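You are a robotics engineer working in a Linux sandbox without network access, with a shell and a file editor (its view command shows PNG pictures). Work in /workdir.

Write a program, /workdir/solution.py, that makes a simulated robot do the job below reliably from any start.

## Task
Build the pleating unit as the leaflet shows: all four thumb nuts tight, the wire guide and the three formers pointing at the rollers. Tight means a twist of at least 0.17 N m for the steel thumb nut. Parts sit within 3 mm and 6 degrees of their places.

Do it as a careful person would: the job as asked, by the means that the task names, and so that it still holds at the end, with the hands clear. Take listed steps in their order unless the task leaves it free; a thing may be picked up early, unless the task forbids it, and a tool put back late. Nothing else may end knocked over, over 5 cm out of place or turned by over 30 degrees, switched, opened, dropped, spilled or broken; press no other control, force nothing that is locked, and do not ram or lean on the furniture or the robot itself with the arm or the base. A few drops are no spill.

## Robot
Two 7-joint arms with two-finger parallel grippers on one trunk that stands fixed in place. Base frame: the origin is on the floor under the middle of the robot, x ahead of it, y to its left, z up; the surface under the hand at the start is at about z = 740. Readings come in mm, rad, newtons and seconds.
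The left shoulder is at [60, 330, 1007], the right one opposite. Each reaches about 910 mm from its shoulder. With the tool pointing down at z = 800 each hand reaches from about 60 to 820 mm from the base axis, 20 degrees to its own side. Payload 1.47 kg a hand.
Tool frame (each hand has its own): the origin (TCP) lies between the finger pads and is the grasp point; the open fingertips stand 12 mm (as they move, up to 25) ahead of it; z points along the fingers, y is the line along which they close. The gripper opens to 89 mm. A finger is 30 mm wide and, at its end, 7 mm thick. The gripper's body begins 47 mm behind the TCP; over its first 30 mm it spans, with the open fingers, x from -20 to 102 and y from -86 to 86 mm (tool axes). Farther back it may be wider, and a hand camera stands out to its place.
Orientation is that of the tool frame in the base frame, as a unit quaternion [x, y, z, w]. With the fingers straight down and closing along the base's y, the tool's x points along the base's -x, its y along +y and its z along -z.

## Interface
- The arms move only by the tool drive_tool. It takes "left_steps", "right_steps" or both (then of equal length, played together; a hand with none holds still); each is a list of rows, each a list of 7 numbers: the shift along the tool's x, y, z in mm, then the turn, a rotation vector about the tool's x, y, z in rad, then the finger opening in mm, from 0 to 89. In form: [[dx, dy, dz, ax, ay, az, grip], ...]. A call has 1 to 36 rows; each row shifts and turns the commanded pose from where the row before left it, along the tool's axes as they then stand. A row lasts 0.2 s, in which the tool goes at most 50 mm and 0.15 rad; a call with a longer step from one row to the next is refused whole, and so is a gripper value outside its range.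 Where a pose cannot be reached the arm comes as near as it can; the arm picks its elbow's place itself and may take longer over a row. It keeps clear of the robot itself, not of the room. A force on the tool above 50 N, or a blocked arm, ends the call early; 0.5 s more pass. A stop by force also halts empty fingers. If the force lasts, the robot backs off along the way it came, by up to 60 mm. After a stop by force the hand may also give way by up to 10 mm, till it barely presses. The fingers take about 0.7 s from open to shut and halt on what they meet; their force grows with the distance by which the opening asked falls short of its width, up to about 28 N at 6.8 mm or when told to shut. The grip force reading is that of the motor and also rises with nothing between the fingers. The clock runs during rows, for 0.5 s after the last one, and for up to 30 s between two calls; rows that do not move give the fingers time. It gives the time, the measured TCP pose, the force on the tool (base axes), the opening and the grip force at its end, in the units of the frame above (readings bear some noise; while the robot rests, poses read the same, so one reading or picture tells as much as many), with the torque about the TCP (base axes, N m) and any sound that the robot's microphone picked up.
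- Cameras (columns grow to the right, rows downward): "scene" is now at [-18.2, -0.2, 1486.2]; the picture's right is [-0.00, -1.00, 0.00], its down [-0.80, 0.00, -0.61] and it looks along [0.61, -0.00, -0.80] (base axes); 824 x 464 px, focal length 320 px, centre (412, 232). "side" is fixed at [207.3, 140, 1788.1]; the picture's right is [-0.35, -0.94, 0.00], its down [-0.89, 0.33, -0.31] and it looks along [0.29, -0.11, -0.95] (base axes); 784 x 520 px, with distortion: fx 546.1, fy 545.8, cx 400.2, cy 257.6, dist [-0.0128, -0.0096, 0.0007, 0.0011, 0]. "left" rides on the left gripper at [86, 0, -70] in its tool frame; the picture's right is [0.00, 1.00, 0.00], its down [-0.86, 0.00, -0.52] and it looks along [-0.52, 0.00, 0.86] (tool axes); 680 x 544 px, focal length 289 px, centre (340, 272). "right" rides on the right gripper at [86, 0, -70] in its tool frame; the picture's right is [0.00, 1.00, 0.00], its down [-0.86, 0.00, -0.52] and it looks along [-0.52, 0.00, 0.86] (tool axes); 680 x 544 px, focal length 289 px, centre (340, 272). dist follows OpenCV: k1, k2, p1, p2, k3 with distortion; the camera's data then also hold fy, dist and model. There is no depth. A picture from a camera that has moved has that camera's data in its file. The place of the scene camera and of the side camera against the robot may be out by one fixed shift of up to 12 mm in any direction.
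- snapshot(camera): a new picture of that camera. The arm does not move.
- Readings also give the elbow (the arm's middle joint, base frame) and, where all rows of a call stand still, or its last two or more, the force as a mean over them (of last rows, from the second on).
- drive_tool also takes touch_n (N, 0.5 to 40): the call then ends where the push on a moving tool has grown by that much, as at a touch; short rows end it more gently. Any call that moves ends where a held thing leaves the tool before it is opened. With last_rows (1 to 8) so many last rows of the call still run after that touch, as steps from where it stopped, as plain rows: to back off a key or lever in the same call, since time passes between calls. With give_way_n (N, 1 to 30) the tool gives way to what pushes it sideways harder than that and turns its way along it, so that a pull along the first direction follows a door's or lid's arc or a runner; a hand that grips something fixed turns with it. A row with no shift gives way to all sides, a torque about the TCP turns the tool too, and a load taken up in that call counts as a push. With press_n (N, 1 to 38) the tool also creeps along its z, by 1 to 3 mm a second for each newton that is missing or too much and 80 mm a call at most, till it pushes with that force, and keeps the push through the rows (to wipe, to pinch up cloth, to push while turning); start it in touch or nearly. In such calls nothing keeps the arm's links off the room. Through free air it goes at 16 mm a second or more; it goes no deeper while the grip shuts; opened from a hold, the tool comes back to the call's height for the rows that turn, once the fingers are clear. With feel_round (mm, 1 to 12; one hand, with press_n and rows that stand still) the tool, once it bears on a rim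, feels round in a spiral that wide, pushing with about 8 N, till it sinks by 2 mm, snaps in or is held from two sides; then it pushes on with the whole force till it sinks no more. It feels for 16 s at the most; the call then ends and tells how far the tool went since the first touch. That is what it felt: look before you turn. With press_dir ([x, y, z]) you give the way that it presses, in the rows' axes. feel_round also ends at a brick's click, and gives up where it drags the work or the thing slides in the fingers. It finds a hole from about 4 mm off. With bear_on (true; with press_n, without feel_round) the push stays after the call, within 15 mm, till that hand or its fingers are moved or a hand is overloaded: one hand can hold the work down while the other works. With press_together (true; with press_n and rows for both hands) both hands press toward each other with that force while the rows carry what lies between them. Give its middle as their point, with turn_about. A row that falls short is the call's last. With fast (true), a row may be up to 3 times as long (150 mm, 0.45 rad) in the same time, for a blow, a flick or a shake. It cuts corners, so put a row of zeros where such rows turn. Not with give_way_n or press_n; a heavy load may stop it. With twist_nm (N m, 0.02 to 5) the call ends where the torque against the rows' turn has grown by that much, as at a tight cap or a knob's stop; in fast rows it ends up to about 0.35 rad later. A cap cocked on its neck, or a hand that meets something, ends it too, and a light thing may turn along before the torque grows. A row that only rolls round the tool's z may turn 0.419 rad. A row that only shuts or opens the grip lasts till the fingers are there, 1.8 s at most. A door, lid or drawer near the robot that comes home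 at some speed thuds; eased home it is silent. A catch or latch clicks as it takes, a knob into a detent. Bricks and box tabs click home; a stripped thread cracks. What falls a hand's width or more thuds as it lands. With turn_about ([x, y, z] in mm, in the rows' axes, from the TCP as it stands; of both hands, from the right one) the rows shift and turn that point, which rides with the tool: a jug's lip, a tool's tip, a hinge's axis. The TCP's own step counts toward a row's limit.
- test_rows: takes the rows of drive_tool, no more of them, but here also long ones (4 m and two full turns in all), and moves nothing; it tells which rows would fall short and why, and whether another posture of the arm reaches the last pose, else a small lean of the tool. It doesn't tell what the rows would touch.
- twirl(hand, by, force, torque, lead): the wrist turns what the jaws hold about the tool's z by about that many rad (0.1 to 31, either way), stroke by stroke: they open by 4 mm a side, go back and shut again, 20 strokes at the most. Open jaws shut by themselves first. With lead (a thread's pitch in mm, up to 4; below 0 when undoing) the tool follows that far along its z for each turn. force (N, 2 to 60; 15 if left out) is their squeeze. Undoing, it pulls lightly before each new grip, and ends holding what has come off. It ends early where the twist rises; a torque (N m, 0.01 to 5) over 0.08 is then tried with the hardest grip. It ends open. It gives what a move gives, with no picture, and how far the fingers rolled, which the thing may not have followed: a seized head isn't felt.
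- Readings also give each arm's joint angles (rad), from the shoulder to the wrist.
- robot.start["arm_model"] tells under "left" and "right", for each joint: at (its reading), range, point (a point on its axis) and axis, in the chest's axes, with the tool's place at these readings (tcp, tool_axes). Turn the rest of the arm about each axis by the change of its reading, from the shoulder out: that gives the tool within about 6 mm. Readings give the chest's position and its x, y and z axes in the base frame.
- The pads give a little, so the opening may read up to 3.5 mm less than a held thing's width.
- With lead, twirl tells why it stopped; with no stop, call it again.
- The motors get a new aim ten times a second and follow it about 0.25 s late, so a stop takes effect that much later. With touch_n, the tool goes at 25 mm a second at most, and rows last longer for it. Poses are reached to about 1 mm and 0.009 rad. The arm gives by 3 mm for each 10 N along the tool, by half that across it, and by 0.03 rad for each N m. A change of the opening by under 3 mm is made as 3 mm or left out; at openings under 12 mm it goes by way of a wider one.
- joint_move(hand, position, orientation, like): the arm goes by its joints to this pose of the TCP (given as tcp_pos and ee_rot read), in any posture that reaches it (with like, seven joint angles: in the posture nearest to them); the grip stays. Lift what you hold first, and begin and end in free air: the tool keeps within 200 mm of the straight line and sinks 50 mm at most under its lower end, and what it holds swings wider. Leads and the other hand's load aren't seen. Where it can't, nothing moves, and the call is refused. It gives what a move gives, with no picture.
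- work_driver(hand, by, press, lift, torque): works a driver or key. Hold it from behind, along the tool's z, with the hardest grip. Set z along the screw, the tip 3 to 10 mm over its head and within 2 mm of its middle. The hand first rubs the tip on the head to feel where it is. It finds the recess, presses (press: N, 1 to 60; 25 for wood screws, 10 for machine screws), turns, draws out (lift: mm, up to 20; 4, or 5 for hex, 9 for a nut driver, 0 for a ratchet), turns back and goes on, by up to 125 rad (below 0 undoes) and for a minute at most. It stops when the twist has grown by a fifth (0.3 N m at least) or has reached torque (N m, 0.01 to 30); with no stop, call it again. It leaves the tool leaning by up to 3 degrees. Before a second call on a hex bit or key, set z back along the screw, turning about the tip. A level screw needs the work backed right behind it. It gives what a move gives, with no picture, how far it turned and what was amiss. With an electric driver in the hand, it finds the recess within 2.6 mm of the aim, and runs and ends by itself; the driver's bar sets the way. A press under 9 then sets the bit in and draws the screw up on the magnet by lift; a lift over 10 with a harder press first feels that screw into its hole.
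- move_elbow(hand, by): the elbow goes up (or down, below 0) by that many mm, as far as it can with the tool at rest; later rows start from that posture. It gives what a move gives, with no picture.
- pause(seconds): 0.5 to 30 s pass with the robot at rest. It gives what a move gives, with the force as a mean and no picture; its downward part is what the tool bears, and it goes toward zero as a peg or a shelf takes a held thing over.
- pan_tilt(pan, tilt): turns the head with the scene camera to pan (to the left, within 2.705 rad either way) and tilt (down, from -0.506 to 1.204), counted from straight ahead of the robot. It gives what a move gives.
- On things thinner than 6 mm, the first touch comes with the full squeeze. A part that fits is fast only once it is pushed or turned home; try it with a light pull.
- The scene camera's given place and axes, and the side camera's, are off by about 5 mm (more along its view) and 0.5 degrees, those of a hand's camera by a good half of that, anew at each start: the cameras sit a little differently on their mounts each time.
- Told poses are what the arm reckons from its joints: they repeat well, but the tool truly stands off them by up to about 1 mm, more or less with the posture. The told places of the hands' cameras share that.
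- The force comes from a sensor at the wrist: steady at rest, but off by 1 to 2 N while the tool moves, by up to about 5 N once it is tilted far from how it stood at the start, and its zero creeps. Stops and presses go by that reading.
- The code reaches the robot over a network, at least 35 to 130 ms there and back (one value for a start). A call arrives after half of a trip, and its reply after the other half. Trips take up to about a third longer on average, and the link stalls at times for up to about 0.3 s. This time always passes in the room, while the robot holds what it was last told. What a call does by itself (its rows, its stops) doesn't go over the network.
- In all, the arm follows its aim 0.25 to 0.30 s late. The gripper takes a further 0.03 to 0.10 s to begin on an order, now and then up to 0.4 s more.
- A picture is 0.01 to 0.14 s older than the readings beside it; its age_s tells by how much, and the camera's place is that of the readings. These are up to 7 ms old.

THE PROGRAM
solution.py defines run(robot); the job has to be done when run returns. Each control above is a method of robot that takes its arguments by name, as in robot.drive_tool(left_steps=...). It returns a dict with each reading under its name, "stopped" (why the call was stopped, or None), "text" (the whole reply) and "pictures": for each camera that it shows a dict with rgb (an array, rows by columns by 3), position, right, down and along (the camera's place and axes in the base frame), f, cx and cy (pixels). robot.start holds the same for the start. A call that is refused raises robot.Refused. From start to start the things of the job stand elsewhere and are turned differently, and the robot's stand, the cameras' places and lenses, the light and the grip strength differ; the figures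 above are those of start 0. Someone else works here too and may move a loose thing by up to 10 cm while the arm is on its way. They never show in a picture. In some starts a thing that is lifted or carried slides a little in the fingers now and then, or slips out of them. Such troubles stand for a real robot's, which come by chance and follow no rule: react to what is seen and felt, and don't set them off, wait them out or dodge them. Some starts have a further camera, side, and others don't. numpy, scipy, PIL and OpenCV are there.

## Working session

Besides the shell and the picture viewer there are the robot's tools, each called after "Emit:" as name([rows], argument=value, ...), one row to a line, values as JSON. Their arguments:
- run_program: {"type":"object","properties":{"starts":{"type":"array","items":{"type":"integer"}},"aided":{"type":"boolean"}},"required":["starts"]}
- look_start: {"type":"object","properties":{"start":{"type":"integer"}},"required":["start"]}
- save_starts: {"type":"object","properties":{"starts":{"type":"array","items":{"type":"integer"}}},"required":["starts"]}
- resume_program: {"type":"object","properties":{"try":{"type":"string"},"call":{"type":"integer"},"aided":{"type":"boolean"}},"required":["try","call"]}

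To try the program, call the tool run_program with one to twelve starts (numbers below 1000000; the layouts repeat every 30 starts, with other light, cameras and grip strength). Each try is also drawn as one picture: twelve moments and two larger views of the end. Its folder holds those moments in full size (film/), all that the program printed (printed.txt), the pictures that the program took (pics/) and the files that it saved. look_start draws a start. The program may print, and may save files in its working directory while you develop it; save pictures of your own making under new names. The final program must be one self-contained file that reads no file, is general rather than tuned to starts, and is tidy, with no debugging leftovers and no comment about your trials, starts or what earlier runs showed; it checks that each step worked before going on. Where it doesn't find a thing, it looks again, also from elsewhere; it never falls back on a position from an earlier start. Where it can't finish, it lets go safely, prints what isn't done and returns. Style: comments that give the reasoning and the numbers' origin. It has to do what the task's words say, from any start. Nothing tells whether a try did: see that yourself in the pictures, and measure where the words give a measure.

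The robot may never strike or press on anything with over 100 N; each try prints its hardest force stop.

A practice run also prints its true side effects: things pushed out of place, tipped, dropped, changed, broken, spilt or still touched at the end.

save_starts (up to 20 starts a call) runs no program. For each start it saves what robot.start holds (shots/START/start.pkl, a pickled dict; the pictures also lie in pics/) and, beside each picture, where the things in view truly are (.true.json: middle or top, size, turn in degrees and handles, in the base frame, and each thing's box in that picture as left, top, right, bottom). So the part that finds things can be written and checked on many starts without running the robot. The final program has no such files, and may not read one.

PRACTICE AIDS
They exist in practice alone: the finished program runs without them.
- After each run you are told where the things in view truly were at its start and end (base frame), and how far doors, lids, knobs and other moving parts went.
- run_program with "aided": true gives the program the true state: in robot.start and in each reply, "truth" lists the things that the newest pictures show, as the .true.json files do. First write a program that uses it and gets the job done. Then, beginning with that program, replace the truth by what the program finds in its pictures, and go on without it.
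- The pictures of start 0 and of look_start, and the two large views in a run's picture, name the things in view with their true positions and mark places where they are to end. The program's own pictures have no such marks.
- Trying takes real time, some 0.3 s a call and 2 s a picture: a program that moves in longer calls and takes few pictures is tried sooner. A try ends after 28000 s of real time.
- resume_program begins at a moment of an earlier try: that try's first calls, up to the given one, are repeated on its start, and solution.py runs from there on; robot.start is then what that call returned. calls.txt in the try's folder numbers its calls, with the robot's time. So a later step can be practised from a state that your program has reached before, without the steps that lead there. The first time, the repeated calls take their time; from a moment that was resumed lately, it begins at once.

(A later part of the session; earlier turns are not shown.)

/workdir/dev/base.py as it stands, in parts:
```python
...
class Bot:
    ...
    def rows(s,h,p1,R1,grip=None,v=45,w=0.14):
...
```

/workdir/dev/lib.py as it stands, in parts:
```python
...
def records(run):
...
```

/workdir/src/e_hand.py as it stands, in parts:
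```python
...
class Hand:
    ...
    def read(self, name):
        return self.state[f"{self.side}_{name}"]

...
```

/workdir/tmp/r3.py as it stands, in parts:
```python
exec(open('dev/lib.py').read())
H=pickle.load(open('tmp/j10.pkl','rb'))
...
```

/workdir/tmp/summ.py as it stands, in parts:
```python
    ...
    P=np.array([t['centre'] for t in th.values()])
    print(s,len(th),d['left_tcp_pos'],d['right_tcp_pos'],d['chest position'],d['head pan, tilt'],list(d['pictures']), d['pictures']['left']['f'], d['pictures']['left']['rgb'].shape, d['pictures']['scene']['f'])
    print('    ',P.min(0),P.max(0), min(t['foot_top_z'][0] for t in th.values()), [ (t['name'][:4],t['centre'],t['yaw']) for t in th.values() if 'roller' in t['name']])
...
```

```bash
cd /workdir; for d in runs/00[5-9]* runs/01*; do echo $d $(stat -c %y $d/film.png | cut -c12-19) $(stat -c %y $d/calls.txt | cut -c12-19) $(tail -1 $d/calls.txt | cut -c1-60); done; sed -n '/^\[314/,/^\[337/p' runs/011_start1/log.txt | cut -c1-250
```

```text
runs/005_start21 00:00:00 00:00:00 126 131.8 s snapshot
runs/006_start21 00:00:00 00:00:00 146 167.7 s snapshot
runs/007_start0 00:00:00 00:00:00 12 12.7 s snapshot
runs/007_start1 00:00:00 00:00:00 12 12.7 s snapshot
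runs/007_start10 00:00:00 00:00:00 12 12.4 s snapshot
runs/007_start11 00:00:00 00:00:00 12 12.4 s snapshot
runs/007_start2 00:00:00 00:00:00 12 12.6 s snapshot
runs/007_start3 00:00:00 00:00:00 12 9.8 s snapshot
runs/007_start4 00:00:00 00:00:00 12 12.3 s snapshot
runs/007_start5 00:00:00 00:00:00 12 11.7 s snapshot
runs/007_start6 00:00:00 00:00:00 12 12.6 s snapshot
runs/007_start7 00:00:00 00:00:00 12 10.9 s snapshot
runs/007_start8 00:00:00 00:00:00 12 12.7 s snapshot
runs/007_start9 00:00:00 00:00:00 12 12.7 s snapshot
runs/008_start3 00:00:00 00:00:00 19 36.7 s snapshot
runs/009_start3 00:00:00 00:00:00 60 146.5 s drive_tool
runs/010_start3 00:00:00 00:00:00 207 919.9 s drive_tool
runs/011_start0 00:00:00 00:00:00 81 164.2 s drive_tool
runs/011_start1 00:00:00 00:00:00 461 1586.6 s snapshot
[314 t=1314] plate [-0.36  0.53] -0.35 0.98
[314 t=1314]    fit 0.81 0.94
[314 t=1314] seat far left thumb nut [-0.16  0.13  0.64] [ 0.07 -7.01  0.04] 0.81 | est-true [-0.23  0.56 -0.06] yaw -106.0 tilt 0
[314 t=1314] PLAN purple former [ 754. -263.  740.] rest 0 right w 24.0 open 42.0 lean 0.0 G [ 0.   0.  35.1] cost 0.03 -> purple former drop 0
[321 t=1331] gripped purple former 24.0 24.0 [-0.1 -0.4  0. ] [-0.7, 0.9, -1.3]
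[322 t=1331]    fit 0.75 0.95
[322 t=1331] hold [-0.2  -0.02  0.41] [ 0.11 -0.15  0.46] 0.75 | est-true [-0.12  0.6  -0.99] yaw -95.0 tilt 0
[325 t=1337]    fit 0.84 0.96
[325 t=1337] hold [ 0.15 -0.05  0.07] [ 0.13 -1.55  0.57] 0.84 | est-true [ 0.16  0.35 -1.05] yaw -90.0 tilt 0
[325 t=1337] plate [0.02 0.3 ] 0.5 1.0
[326 t=1339] settled [ 0.14 -0.17 19.11] [ 2.24  1.7  -5.73]
[327 t=1342]    down to 8.7 left 0.0 height 8.92 [-0.7, 1.0, -1.8] [-0.16, -0.1, 0.02]
[328 t=1345]    down to -3 left 3.12 height 0.11 [-0.8, 0.9, -0.9] [-0.16, -0.08, 0.01]
[329 t=1348]    pressed -0.08 [-12.0, -3.9, 20.6]
[331 t=1351] TROUBLE the right hand was stopped on its way: fell short
[337 t=1361] PLAN purple former [553. -65. 753.] rest 0 right w 24.0 open 42.0 lean 0.0 G [ 0.   0.  35.1] cost 0.07 -> purple former drop 0
```

```bash
cd /workdir; for d in runs/00[5-9]* runs/01*; do echo $d $(stat -c %y $d/film | cut -c12-19) ; done | tr '\n' ';'; cat > tmp/r1.py <<'E'
exec(open('dev/lib.py').read())
s,rec=records('011_start1')
for n in list(range(327,334))+[356,357,358]:
    nm,k,r=rec[n-1]; print(n,nm,{a:b for a,b in k.items() if 'steps' not in a},r.get('right_tcp_pos'),r.get('right_wrist_force'),r.get('right_opening'),[(t['centre'],t['yaw'],t['tilt']) for t in r.get('truth') or [] if 'purple' in t['name']], r['text'].split('head pan')[-1][20:300].replace('\n','|'))
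print()
for run,ns,key in (('011_start1',range(261,267),'nut'),('011_start0',[68,69,70,71,72,78,79,80,81],'gold')):
  s,rec=records(run)
  for n in ns:
    nm,k,r=rec[n-1]; print(n,nm,len(k.get('right_steps',[])),r.get('right_tcp_pos'),r.get('right_opening'),[(t['centre'],t['yaw'],t['tilt']) for t in r.get('truth') or [] if key in t['name'] and t['centre'][1]<-130], r.get('text','').split('head pan')[-1][20:300].replace('\n','|'))
E
python tmp/r1.py
```

```text
runs/005_start21 09:40:27;runs/006_start21 09:52:33;runs/007_start0 10:00:21;runs/007_start1 09:59:12;runs/007_start10 09:59:50;runs/007_start11 10:00:20;runs/007_start2 10:00:23;runs/007_start3 09:59:54;runs/007_start4 09:59:12;runs/007_start5 10:00:22;runs/007_start6 09:59:50;runs/007_start7 09:59:15;runs/007_start8 09:59:49;runs/007_start9 09:59:17;runs/008_start3 10:13:55;runs/009_start3 10:17:47;runs/010_start3 11:51:35;runs/011_start0 12:59:17;runs/011_start1 13:44:57;327 drive_tool {'touch_n': 5} [552.7, -65.2, 798.0] [-0.7, 1.0, -1.8] 24.0 [([571.0, -65.0, 777.0], -90.0, 0)] 1]
328 drive_tool {'touch_n': 6} [552.8, -65.6, 789.2] [-0.8, 0.9, -0.9] 24.0 [([571.0, -66.0, 769.0], -90.0, 0)] 1]|stopped in row 12 (right hand): the force on the tool changed by as much as was asked; the commanded pose now lies on the row's line, as far along as the tool got
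329 drive_tool {'press_n': 20, 'press_dir': [5.999940000600017e-06, 0.0019999800002000055, 0.9999980000199998]} [552.9, -65.5, 789.0] [-12.0, -3.9, 20.6] 24.0 [([571.0, -66.0, 769.0], -90.0, 0)] 1]
330 drive_tool {} [553.2, -65.4, 788.8] [-0.7, 0.9, -1.4] 32.0 [([571.0, -66.0, 769.0], -90.0, 0)] 1]
331 drive_tool {} [552.9, -65.3, 899.9] [-0.7, 1.2, -1.3] 32.0 [([571.0, -66.0, 769.0], -90.0, 0)] 1]
332 drive_tool {} [552.8, -65.2, 899.5] [-0.7, 1.1, -1.3] 32.0 [([571.0, -66.0, 769.0], -90.0, 0)] 1]
333 drive_tool {} [552.9, -65.2, 899.5] [-0.8, 1.1, -1.2] 88.7 [([571.0, -66.0, 769.0], -90.0, 0)] 1]
356 drive_tool {'press_n': 20, 'press_dir': [0.004005943916785162, 0.005995916057174805, 0.9999740003639949]} [552.5, -66.1, 787.7] [-9.8, -3.4, 18.3] 24.0 [([571.0, -66.0, 769.0], -90.0, 0)] 1]
357 drive_tool {} [553.5, -65.6, 787.7] [-0.7, 0.9, -1.5] 32.0 [([571.0, -66.0, 769.0], -90.0, 0)] 1]
358 drive_tool {} [552.3, -65.3, 899.5] [-0.5, 0.7, -1.4] 32.0 [([571.0, -66.0, 769.0], -90.0, 0)] 1]

261 drive_tool 1 [594.5, -174.1, 768.0] 23.6 [([594.0, -174.0, 747.0], -169.0, 0)] 1]
262 snapshot 0 None None [([594.0, -174.0, 747.0], -169.0, 0)] 
263 drive_tool 5 [594.8, -173.4, 906.0] 0.0 [([592.0, -174.0, 757.0], -158.0, 0)] 1]|heard: thud|stopped in row 5 (right hand): the held thing left the tool; the commanded pose is now the measured one
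264 drive_tool 1 [595.0, -173.3, 906.0] 0.0 [([592.0, -174.0, 747.0], -158.0, 0)] 1]
265 drive_tool 1 [595.0, -173.3, 906.0] 88.7 [([592.0, -174.0, 747.0], -158.0, 0)] 1]
266 snapshot 0 None None [([592.0, -174.0, 747.0], -158.0, 0)] 
68 drive_tool 5 [426.8, -460.6, 905.4] 15.9 [([427.0, -457.0, 881.0], 174.0, 0)] 2]
69 drive_tool 36 [535.8, -162.1, 897.4] 0.0 [([523.0, -188.0, 748.0], 156.0, 90)] 2]|heard: thud|stopped in row 28 (right hand): the held thing left the tool; the commanded pose is now the measured one
70 drive_tool 1 [535.6, -162.0, 900.0] 0.0 [([523.0, -188.0, 748.0], -32.0, 90)] 2]
71 drive_tool 1 [535.8, -162.0, 900.1] 88.8 [([523.0, -188.0, 748.0], -32.0, 90)] 2]
72 snapshot 0 None None [([523.0, -188.0, 748.0], -32.0, 90)] 
78 drive_tool 1 [535.8, -194.3, 766.7] 72.0 [([522.0, -187.0, 748.0], -35.0, 90)] 2]
79 snapshot 0 None None [([522.0, -187.0, 748.0], 16.0, 90)] 
80 drive_tool 6 [586.3, -220.4, 905.6] 37.2 [([576.0, -222.0, 748.0], 81.0, 90)] 2]|heard: thud|stopped in row 6 (right hand): the held thing left the tool; the commanded pose is now the measured one
81 drive_tool 1 [586.4, -220.4, 905.7] 0.0 [([576.0, -222.0, 748.0], 81.0, 90)] 2]
```

```bash
cd /workdir; cat > tmp/r1.py <<'E'
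exec(open('dev/lib.py').read())
s,rec=records('011_start1')
for n in list(range(328,336))+[356,357,358,380,381,382]:
    nm,k,r=rec[n-1]; rows=np.array(k.get('right_steps',[[0]*7])); print(n,nm,len(rows),rows[:,:3].sum(0),r.get('time'),r.get('right_tcp_pos'),r.get('right_wrist_force'),r.get('right_mean force'))
print(rec[328][2]['text'][-400:])
for n in (204,205,206,227,228,229,249,250,251,252):
    nm,k,r=rec[n-1]; h=k['hand']; print(n,r['time'],r[h+'_tcp_pos'],r[h+'_joint angles'],r['fingers rolled'],r['strokes'],[(t['centre'],t['yaw'],t['tilt']) for t in r['truth'] if 'nut' in t['name'] and np.hypot(*(np.array(t['centre'][:2])-r[h+'_tcp_pos'][:2]))<20])
for n in (202,203,225,226,247,248):
    nm,k,r=rec[n-1]; h='left' if 'left_steps' in k else 'right'; print(n,r['time'],r[h+'_tcp_pos'],r[h+'_joint angles'],[(t['centre'],t['yaw'],t['tilt']) for t in r['truth'] if 'nut' in t['name'] and np.hypot(*(np.array(t['centre'][:2])-r[h+'_tcp_pos'][:2]))<20])
E
python tmp/r1.py
```

```text
328 drive_tool 12 [ 0.01  0.02 11.91] 1345.0 [552.8, -65.6, 789.2] [-0.8, 0.9, -0.9] None
329 drive_tool 10 [0. 0. 0.] 1347.6 [552.9, -65.5, 789.0] [-12.0, -3.9, 20.6] [-10.39, -3.35, 18.04]
330 drive_tool 1 [0. 0. 0.] 1349.1 [553.2, -65.4, 788.8] [-0.7, 0.9, -1.4] [-0.61, 1.03, -1.18]
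331 drive_tool 5 [  -0.24   -0.48 -121.  ] 1350.7 [552.9, -65.3, 899.9] [-0.7, 1.2, -1.3] None
332 drive_tool 1 [ 0.   0.  -0.1] 1351.6 [552.8, -65.2, 899.5] [-0.7, 1.1, -1.3] None
333 drive_tool 1 [0. 0. 0.] 1353.0 [552.9, -65.2, 899.5] [-0.8, 1.1, -1.2] [-0.68, 1.12, -1.26]
334 snapshot 1 [0 0 0] None None None None
335 drive_tool 18 [-353.58  136.98 -110.77] 1357.5 [360.7, -440.2, 1009.7] [-0.6, 1.0, -1.3] None
356 drive_tool 10 [0. 0. 0.] 1397.5 [552.5, -66.1, 787.7] [-9.8, -3.4, 18.3] [-10.55, -3.51, 18.56]
357 drive_tool 1 [0. 0. 0.] 1399.0 [553.5, -65.6, 787.7] [-0.7, 0.9, -1.5] [-0.62, 0.81, -1.35]
358 drive_tool 5 [  -0.73   -0.73 -122.3 ] 1400.6 [552.3, -65.3, 899.5] [-0.5, 0.7, -1.4] None
380 drive_tool 10 [0. 0. 0.] 1440.8 [551.8, -65.8, 787.7] [-12.2, -4.2, 20.6] [-10.52, -3.62, 18.11]
381 drive_tool 1 [0. 0. 0.] 1442.3 [552.4, -65.8, 787.5] [-0.4, 0.8, -1.5] [-0.53, 0.8, -1.37]
382 drive_tool 5 [   0.24   -0.49 -122.3 ] 1443.9 [551.7, -65.6, 899.1] [-0.3, 1.0, -1.7] None
04]
right_torque: [-0.34, 0.21, 0.04]
right_opening: 24.0
right_gripper_force: 27.6
right_joint angles: [0.96, 0.602, -0.525, 1.847, 0.41, 0.803, 0.227]
right_elbow: [198.0, -178.1, 1222.9]
right joints allow a turn about the tool's z of: [3.142, -4.189]
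chest position: [-0.5, -0.2, 1007.3]
chest axes: [[1.0, 0.0, 0.0006], [0.0, 1.0, 0.0001], [-0.0006, -0.0001, 1.0]]
head pan, tilt: [0.072, 0.951]
204 441.7 [612.1, 112.4, 860.1] [-0.154, 0.614, 0.663, 1.648, -0.449, 1.025, -3.026] 19.373 7 [([612.0, 112.0, 835.0], -16.0, 0)]
205 509.8 [610.3, 113.1, 857.5] [-0.188, 0.62, 0.7, 1.669, -0.468, 1.007, -3.019] 18.85 7 [([612.0, 112.0, 831.0], 7.0, 0)]
206 555.4 [611.2, 111.8, 857.8] [0.072, 0.538, 0.37, 1.672, -0.237, 0.958, -1.281] 5.463 5 [([612.0, 112.0, 831.0], 6.0, 0)]
227 650.3 [612.1, -111.5, 855.0] [0.539, 0.534, -0.197, 1.651, 0.126, 0.969, 2.571] 17.977 7 [([612.0, -112.0, 835.0], 124.0, 0)]
228 718.9 [612.0, -111.8, 850.6] [0.648, 0.546, -0.33, 1.67, 0.22, 0.948, 2.688] 19.024 7 [([612.0, -112.0, 832.0], 115.0, 0)]
229 790.9 [611.9, -111.8, 849.7] [0.377, 0.529, -0.002, 1.665, 0.005, 0.944, -0.133] 13.491 7 [([612.0, -112.0, 831.0], 49.0, 0)]
249 881.2 [663.8, -111.5, 856.0] [0.656, 0.738, -0.442, 1.374, 0.328, 1.096, 2.794] 18.326 7 [([664.0, -112.0, 835.0], -162.0, 0)]
250 949.3 [664.0, -111.4, 853.0] [0.649, 0.745, -0.428, 1.367, 0.312, 1.096, 2.82] 18.85 7 [([664.0, -112.0, 831.0], -165.0, 0)]
251 1010.8 [664.1, -109.1, 853.7] [1.077, 1.23, -1.389, 1.29, 1.189, 1.499, 3.065] 9.442 7 [([664.0, -112.0, 831.0], 161.0, 0)]
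252 1079.5 [664.4, -111.6, 853.2] [0.578, 0.71, -0.318, 1.396, 0.223, 1.054, 0.401] 9.425 8 [([664.0, -112.0, 831.0], 159.0, 0)]
202 380.1 [612.2, 112.6, 863.1] [0.555, 0.527, -0.22, 1.641, 0.138, 0.993, 0.279] [([612.0, 112.0, 839.0], 14.0, 0)]
203 381.2 [612.2, 112.5, 863.1] [0.555, 0.527, -0.22, 1.641, 0.138, 0.993, 0.279] [([612.0, 112.0, 839.0], 14.0, 0)]
225 589.9 [612.2, -111.5, 859.5] [-0.168, 0.628, 0.682, 1.637, -0.449, 1.033, 0.656] [([612.0, -112.0, 839.0], 71.0, 0)]
226 590.9 [612.3, -111.4, 859.6] [-0.168, 0.628, 0.682, 1.637, -0.449, 1.033, 0.656] [([612.0, -112.0, 839.0], 71.0, 0)]
247 820.1 [664.2, -111.5, 859.6] [0.389, 0.691, -0.063, 1.374, 0.052, 1.075, 0.318] [([664.0, -112.0, 839.0], 172.0, 0)]
248 821.2 [664.2, -111.5, 859.6] [0.394, 0.693, -0.066, 1.368, 0.045, 1.08, 0.325] [([664.0, -112.0, 839.0], 172.0, 0)]
```

```bash
cd /workdir; grep "\] hold" runs/011_start1/log.txt | cut -c1-150 | head -40; grep "down to" runs/011_start1/log.txt | awk '$8>0' | cut -c1-150 | head -20
```

```text
[35 t=76] hold [ 0.29 -0.17  0.18] [-0.14 -0.08  0.11] 0.98 | est-true [ 0.72 -0.23 -0.48] yaw 21.0 tilt 0
[38 t=82] hold [ 0.92 -0.04  0.3 ] [-0.04 10.2   0.1 ] 0.97 | est-true [0.89 0.62 0.31] yaw 90.0 tilt 0
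[54 t=109] hold [ 0.32 -0.2   0.82] [-0.2   5.31 -0.36] 0.99 | est-true [ 0.33 -0.07  0.25] yaw 48.0 tilt 0
[57 t=117] hold [-0.2  -0.    0.19] [-0.1  -2.12 -0.08] 0.99 | est-true [-0.45 -0.    0.13] yaw -90.0 tilt 1
[74 t=149] hold [-0.33 -0.21  0.22] [-0.01 -4.94  1.03] 0.9 | est-true [-0.09  0.4  -0.12] yaw -66.0 tilt 0
[77 t=154] hold [-0.   -0.01 -0.12] [-0.02 -1.53  0.04] 0.9 | est-true [0.3  0.32 0.3 ] yaw -90.0 tilt 1
[92 t=181] hold [ 0.05 -0.14  0.01] [-0.69 -2.63  0.96] 0.94 | est-true [0.49 0.45 0.09] yaw 24.0 tilt 0
[95 t=187] hold [-0.11 -0.04  0.08] [-0.59 -1.7   0.77] 0.94 | est-true [ 0.15  0.7  -0.79] yaw 90.0 tilt 1
[112 t=219] hold [ 0.08 -0.04  0.07] [0.01 5.82 0.02] 0.94 | est-true [0.41 0.19 0.04] yaw 90.0 tilt 0
[115 t=224] hold [-0.23  0.    0.2 ] [-0.02 -1.15  0.12] 0.97 | est-true [ 0.07 -0.23 -0.56] yaw 90.0 tilt 0
[132 t=257] hold [-1.46 -0.25  0.43] [ 0.02 -5.66 -0.78] 0.83 | est-true [0.1  1.25 0.07] yaw -66.0 tilt 0
[135 t=262] hold [0.12 0.01 0.03] [-0.   -3.47 -0.4 ] 0.9 | est-true [ 0.15  0.68 -0.17] yaw -90.0 tilt 1
[153 t=292] hold [-0.04 -0.16  0.31] [ 0.08 -0.67 -1.07] 0.93 | est-true [-0.49 -0.08 -0.31] yaw -111.0 tilt 0
[156 t=296] hold [ 0.18 -0.05 -0.13] [ 0.01  0.99 -0.58] 0.95 | est-true [-0.04  0.23 -0.08] yaw -90.0 tilt 0
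[173 t=326] hold [-0.36 -0.07  0.23] [-0.09  4.43  0.62] 0.95 | est-true [ 0.48 -0.19 -0.32] yaw 137.0 tilt 0
[176 t=330] hold [-0.21 -0.01  0.26] [-0.05 -3.13  0.26] 0.9 | est-true [-0.34  0.8  -0.48] yaw 90.0 tilt 0
[193 t=364] hold [ 0.75 -0.17 -0.25] [-0.09  2.97  0.  ] 0.84 | est-true [ 1.35 -0.26  0.65] yaw -32.0 tilt 0
[196 t=369] hold [-0.18  0.05  3.07] [-0.01  2.99 -0.  ] 0.76 | est-true [1.02 0.02 0.38] yaw 14.0 tilt 0
[217 t=576] hold [-0.54 -0.    0.27] [-0.03 -5.04  0.  ] 0.79 | est-true [-0.25  0.03 -0.57] yaw 69.0 tilt 0
[220 t=580] hold [ 0.13 -0.04 -0.04] [ 0.02 -2.15 -0.  ] 0.78 | est-true [ 0.13  0.35 -0.33] yaw 70.0 tilt 0
[239 t=806] hold [ 0.25 -0.02  0.11] [-0.03 -2.22 -0.  ] 0.78 | est-true [ 0.6  -0.04 -0.31] yaw 161.0 tilt 0
[242 t=810] hold [ 0.  -0.1 -0. ] [-0.01 -1.67  0.  ] 0.82 | est-true [-0.1   0.75 -0.  ] yaw 176.0 tilt 0
[262 t=1096] hold [ 0.57 -0.03  0.17] [ 0.01 -0.6   0.  ] 0.75 | est-true [ 0.73 -0.43  0.03] yaw -169.0 tilt 0
[283 t=1131] hold [ 0.28 -0.05  0.09] [-0.03 -0.54 -0.  ] 0.73 | est-true [ 0.56  0.46 -0.19] yaw -158.0 tilt 0
[300 t=1162] hold [ 0.44 -0.14  0.06] [-0.06 -3.41 -0.  ] 0.79 | est-true [ 0.76 -0.12  0.04] yaw -126.0 tilt 0
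[303 t=1166] hold [ 0.06 -0.04 -0.04] [ 0.02 -1.8   0.  ] 0.76 | est-true [-0.11  0.09  0.18] yaw -96.0 tilt 0
[322 t=1331] hold [-0.2  -0.02  0.41] [ 0.11 -0.15  0.46] 0.75 | est-true [-0.12  0.6  -0.99] yaw -95.0 tilt 0
[325 t=1337] hold [ 0.15 -0.05  0.07] [ 0.13 -1.55  0.57] 0.84 | est-true [ 0.16  0.35 -1.05] yaw -90.0 tilt 0
[345 t=1377] hold [-0.04 -0.09  0.12] [0.04 4.14 0.4 ] 0.81 | est-true [ 0.23  0.21 -0.78] yaw -91.0 tilt 0
[348 t=1380] hold [-0.57 -0.02  0.45] [ 0.05 -4.22  0.06] 0.84 | est-true [-0.46  0.45 -0.78] yaw -90.0 tilt 0
[372 t=1426] hold [ 0.67 -0.21 -0.1 ] [-0.2   0.48 -0.21] 0.85 | est-true [ 0.4  -0.04 -1.09] yaw -90.0 tilt 0
[375 t=1430] hold [ 0.19  0.01 -0.06] [0.   4.3  0.01] 0.85 | est-true [-0.06  0.12 -0.43] yaw -90.0 tilt 0
[396 t=1470] hold [-0.11 -0.07  0.07] [0.07 2.68 0.57] 0.86 | est-true [ 0.08  0.34 -1.23] yaw -90.0 tilt 0
[399 t=1473] hold [ 0.   -0.02  0.01] [ 0.05 -1.24  0.6 ] 0.8 | est-true [ 0.25  0.63 -0.72] yaw -90.0 tilt 0
[421 t=1516] hold [-0.74 -0.14  0.09] [-0.01  1.45 -0.11] 0.84 | est-true [ 0.23  0.03 -1.05] yaw -90.0 tilt 0
[424 t=1519] hold [ 0.2  -0.01 -0.04] [ 0.08 -0.12  0.29] 0.83 | est-true [ 0.34  0.15 -0.5 ] yaw -90.0 tilt 0
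[447 t=1564] hold [ 0.13 -0.12 -0.05] [ 0.05  4.57 -0.04] 0.87 | est-true [ 0.4   0.21 -1.07] yaw -90.0 tilt 0
[450 t=1567] hold [0.01 0.   0.01] [ 0.12 -0.31  0.22] 0.86 | est-true [ 0.16  0.07 -0.94] yaw -90.0 tilt 0
[41 t=89]    down to 81.7 left 0.0 height 81.41 [0.0, 0.5, -1.8] [-0.08, 0.01, 0.0]
[42 t=92]    down to 16 left 0.0 height 15.81 [-0.1, 0.4, -1.7] [-0.06, -0.02, 0.0]
[43 t=94]    down to 8 left 0.0 height 8.22 [0.0, 0.3, -2.0] [-0.05, -0.01, 0.0]
[61 t=126]    down to 81.7 left 0.0 height 81.82 [-0.3, 0.3, -1.9] [-0.04, -0.04, -0.01]
[62 t=129]    down to 18 left 0.0 height 17.02 [-0.1, 0.7, -1.6] [-0.11, 0.0, -0.02]
[63 t=131]    down to 10 left 0.0 height 10.62 [0.3, 0.6, -1.6] [-0.1, 0.04, -0.01]
[79 t=159]    down to 64.7 left 0.0 height 65.59 [-0.2, 0.3, -4.2] [-0.05, -0.03, 0.0]
[80 t=162]    down to 8 left 0.0 height 8.09 [0.3, 0.2, -4.4] [-0.05, 0.04, 0.0]
[81 t=165]    down to -3 left 0.0 height -0.1 [-0.2, 0.2, 0.7] [0.17, 0.0, 0.02]
[98 t=193]    down to 59.7 left 0.0 height 59.71 [0.0, 0.2, -0.6] [-0.03, 0.0, 0.0]
[99 t=196]    down to 8 left 0.0 height 7.61 [-0.3, 0.3, -0.6] [-0.06, -0.03, 0.0]
[100 t=199]    down to -3 left 3.81 height 0.81 [-0.2, 0.4, 0.4] [-0.05, -0.03, 0.0]
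[118 t=231]    down to 59.7 left 0.0 height 58.74 [-0.1, 0.1, -0.8] [-0.02, -0.01, 0.0]
[119 t=234]    down to 8 left 0.0 height 8.24 [-0.2, -0.1, -1.0] [0.01, -0.03, 0.01]
[120 t=237]    down to -3 left 3.74 height 0.73 [-0.2, 0.0, -0.1] [-0.01, -0.04, 0.01]
[140 t=272]    down to 32.7 left 0.0 height 33.02 [-0.2, 0.7, -3.2] [-0.11, -0.04, 0.01]
[141 t=274]    down to 8 left 0.0 height 7.02 [-0.4, 0.5, -3.4] [-0.08, -0.06, 0.01]
[142 t=277]    down to -3 left 0.0 height 0.44 [-0.6, 0.7, 2.2] [0.06, 0.04, 0.0]
[159 t=303]    down to 27.7 left 0.0 height 27.52 [0.0, 0.3, -0.6] [-0.05, 0.0, -0.01]
[160 t=304]    down to 16 left 0.0 height 16.42 [-0.2, 0.3, -1.1] [-0.05, -0.02, 0.0]
```

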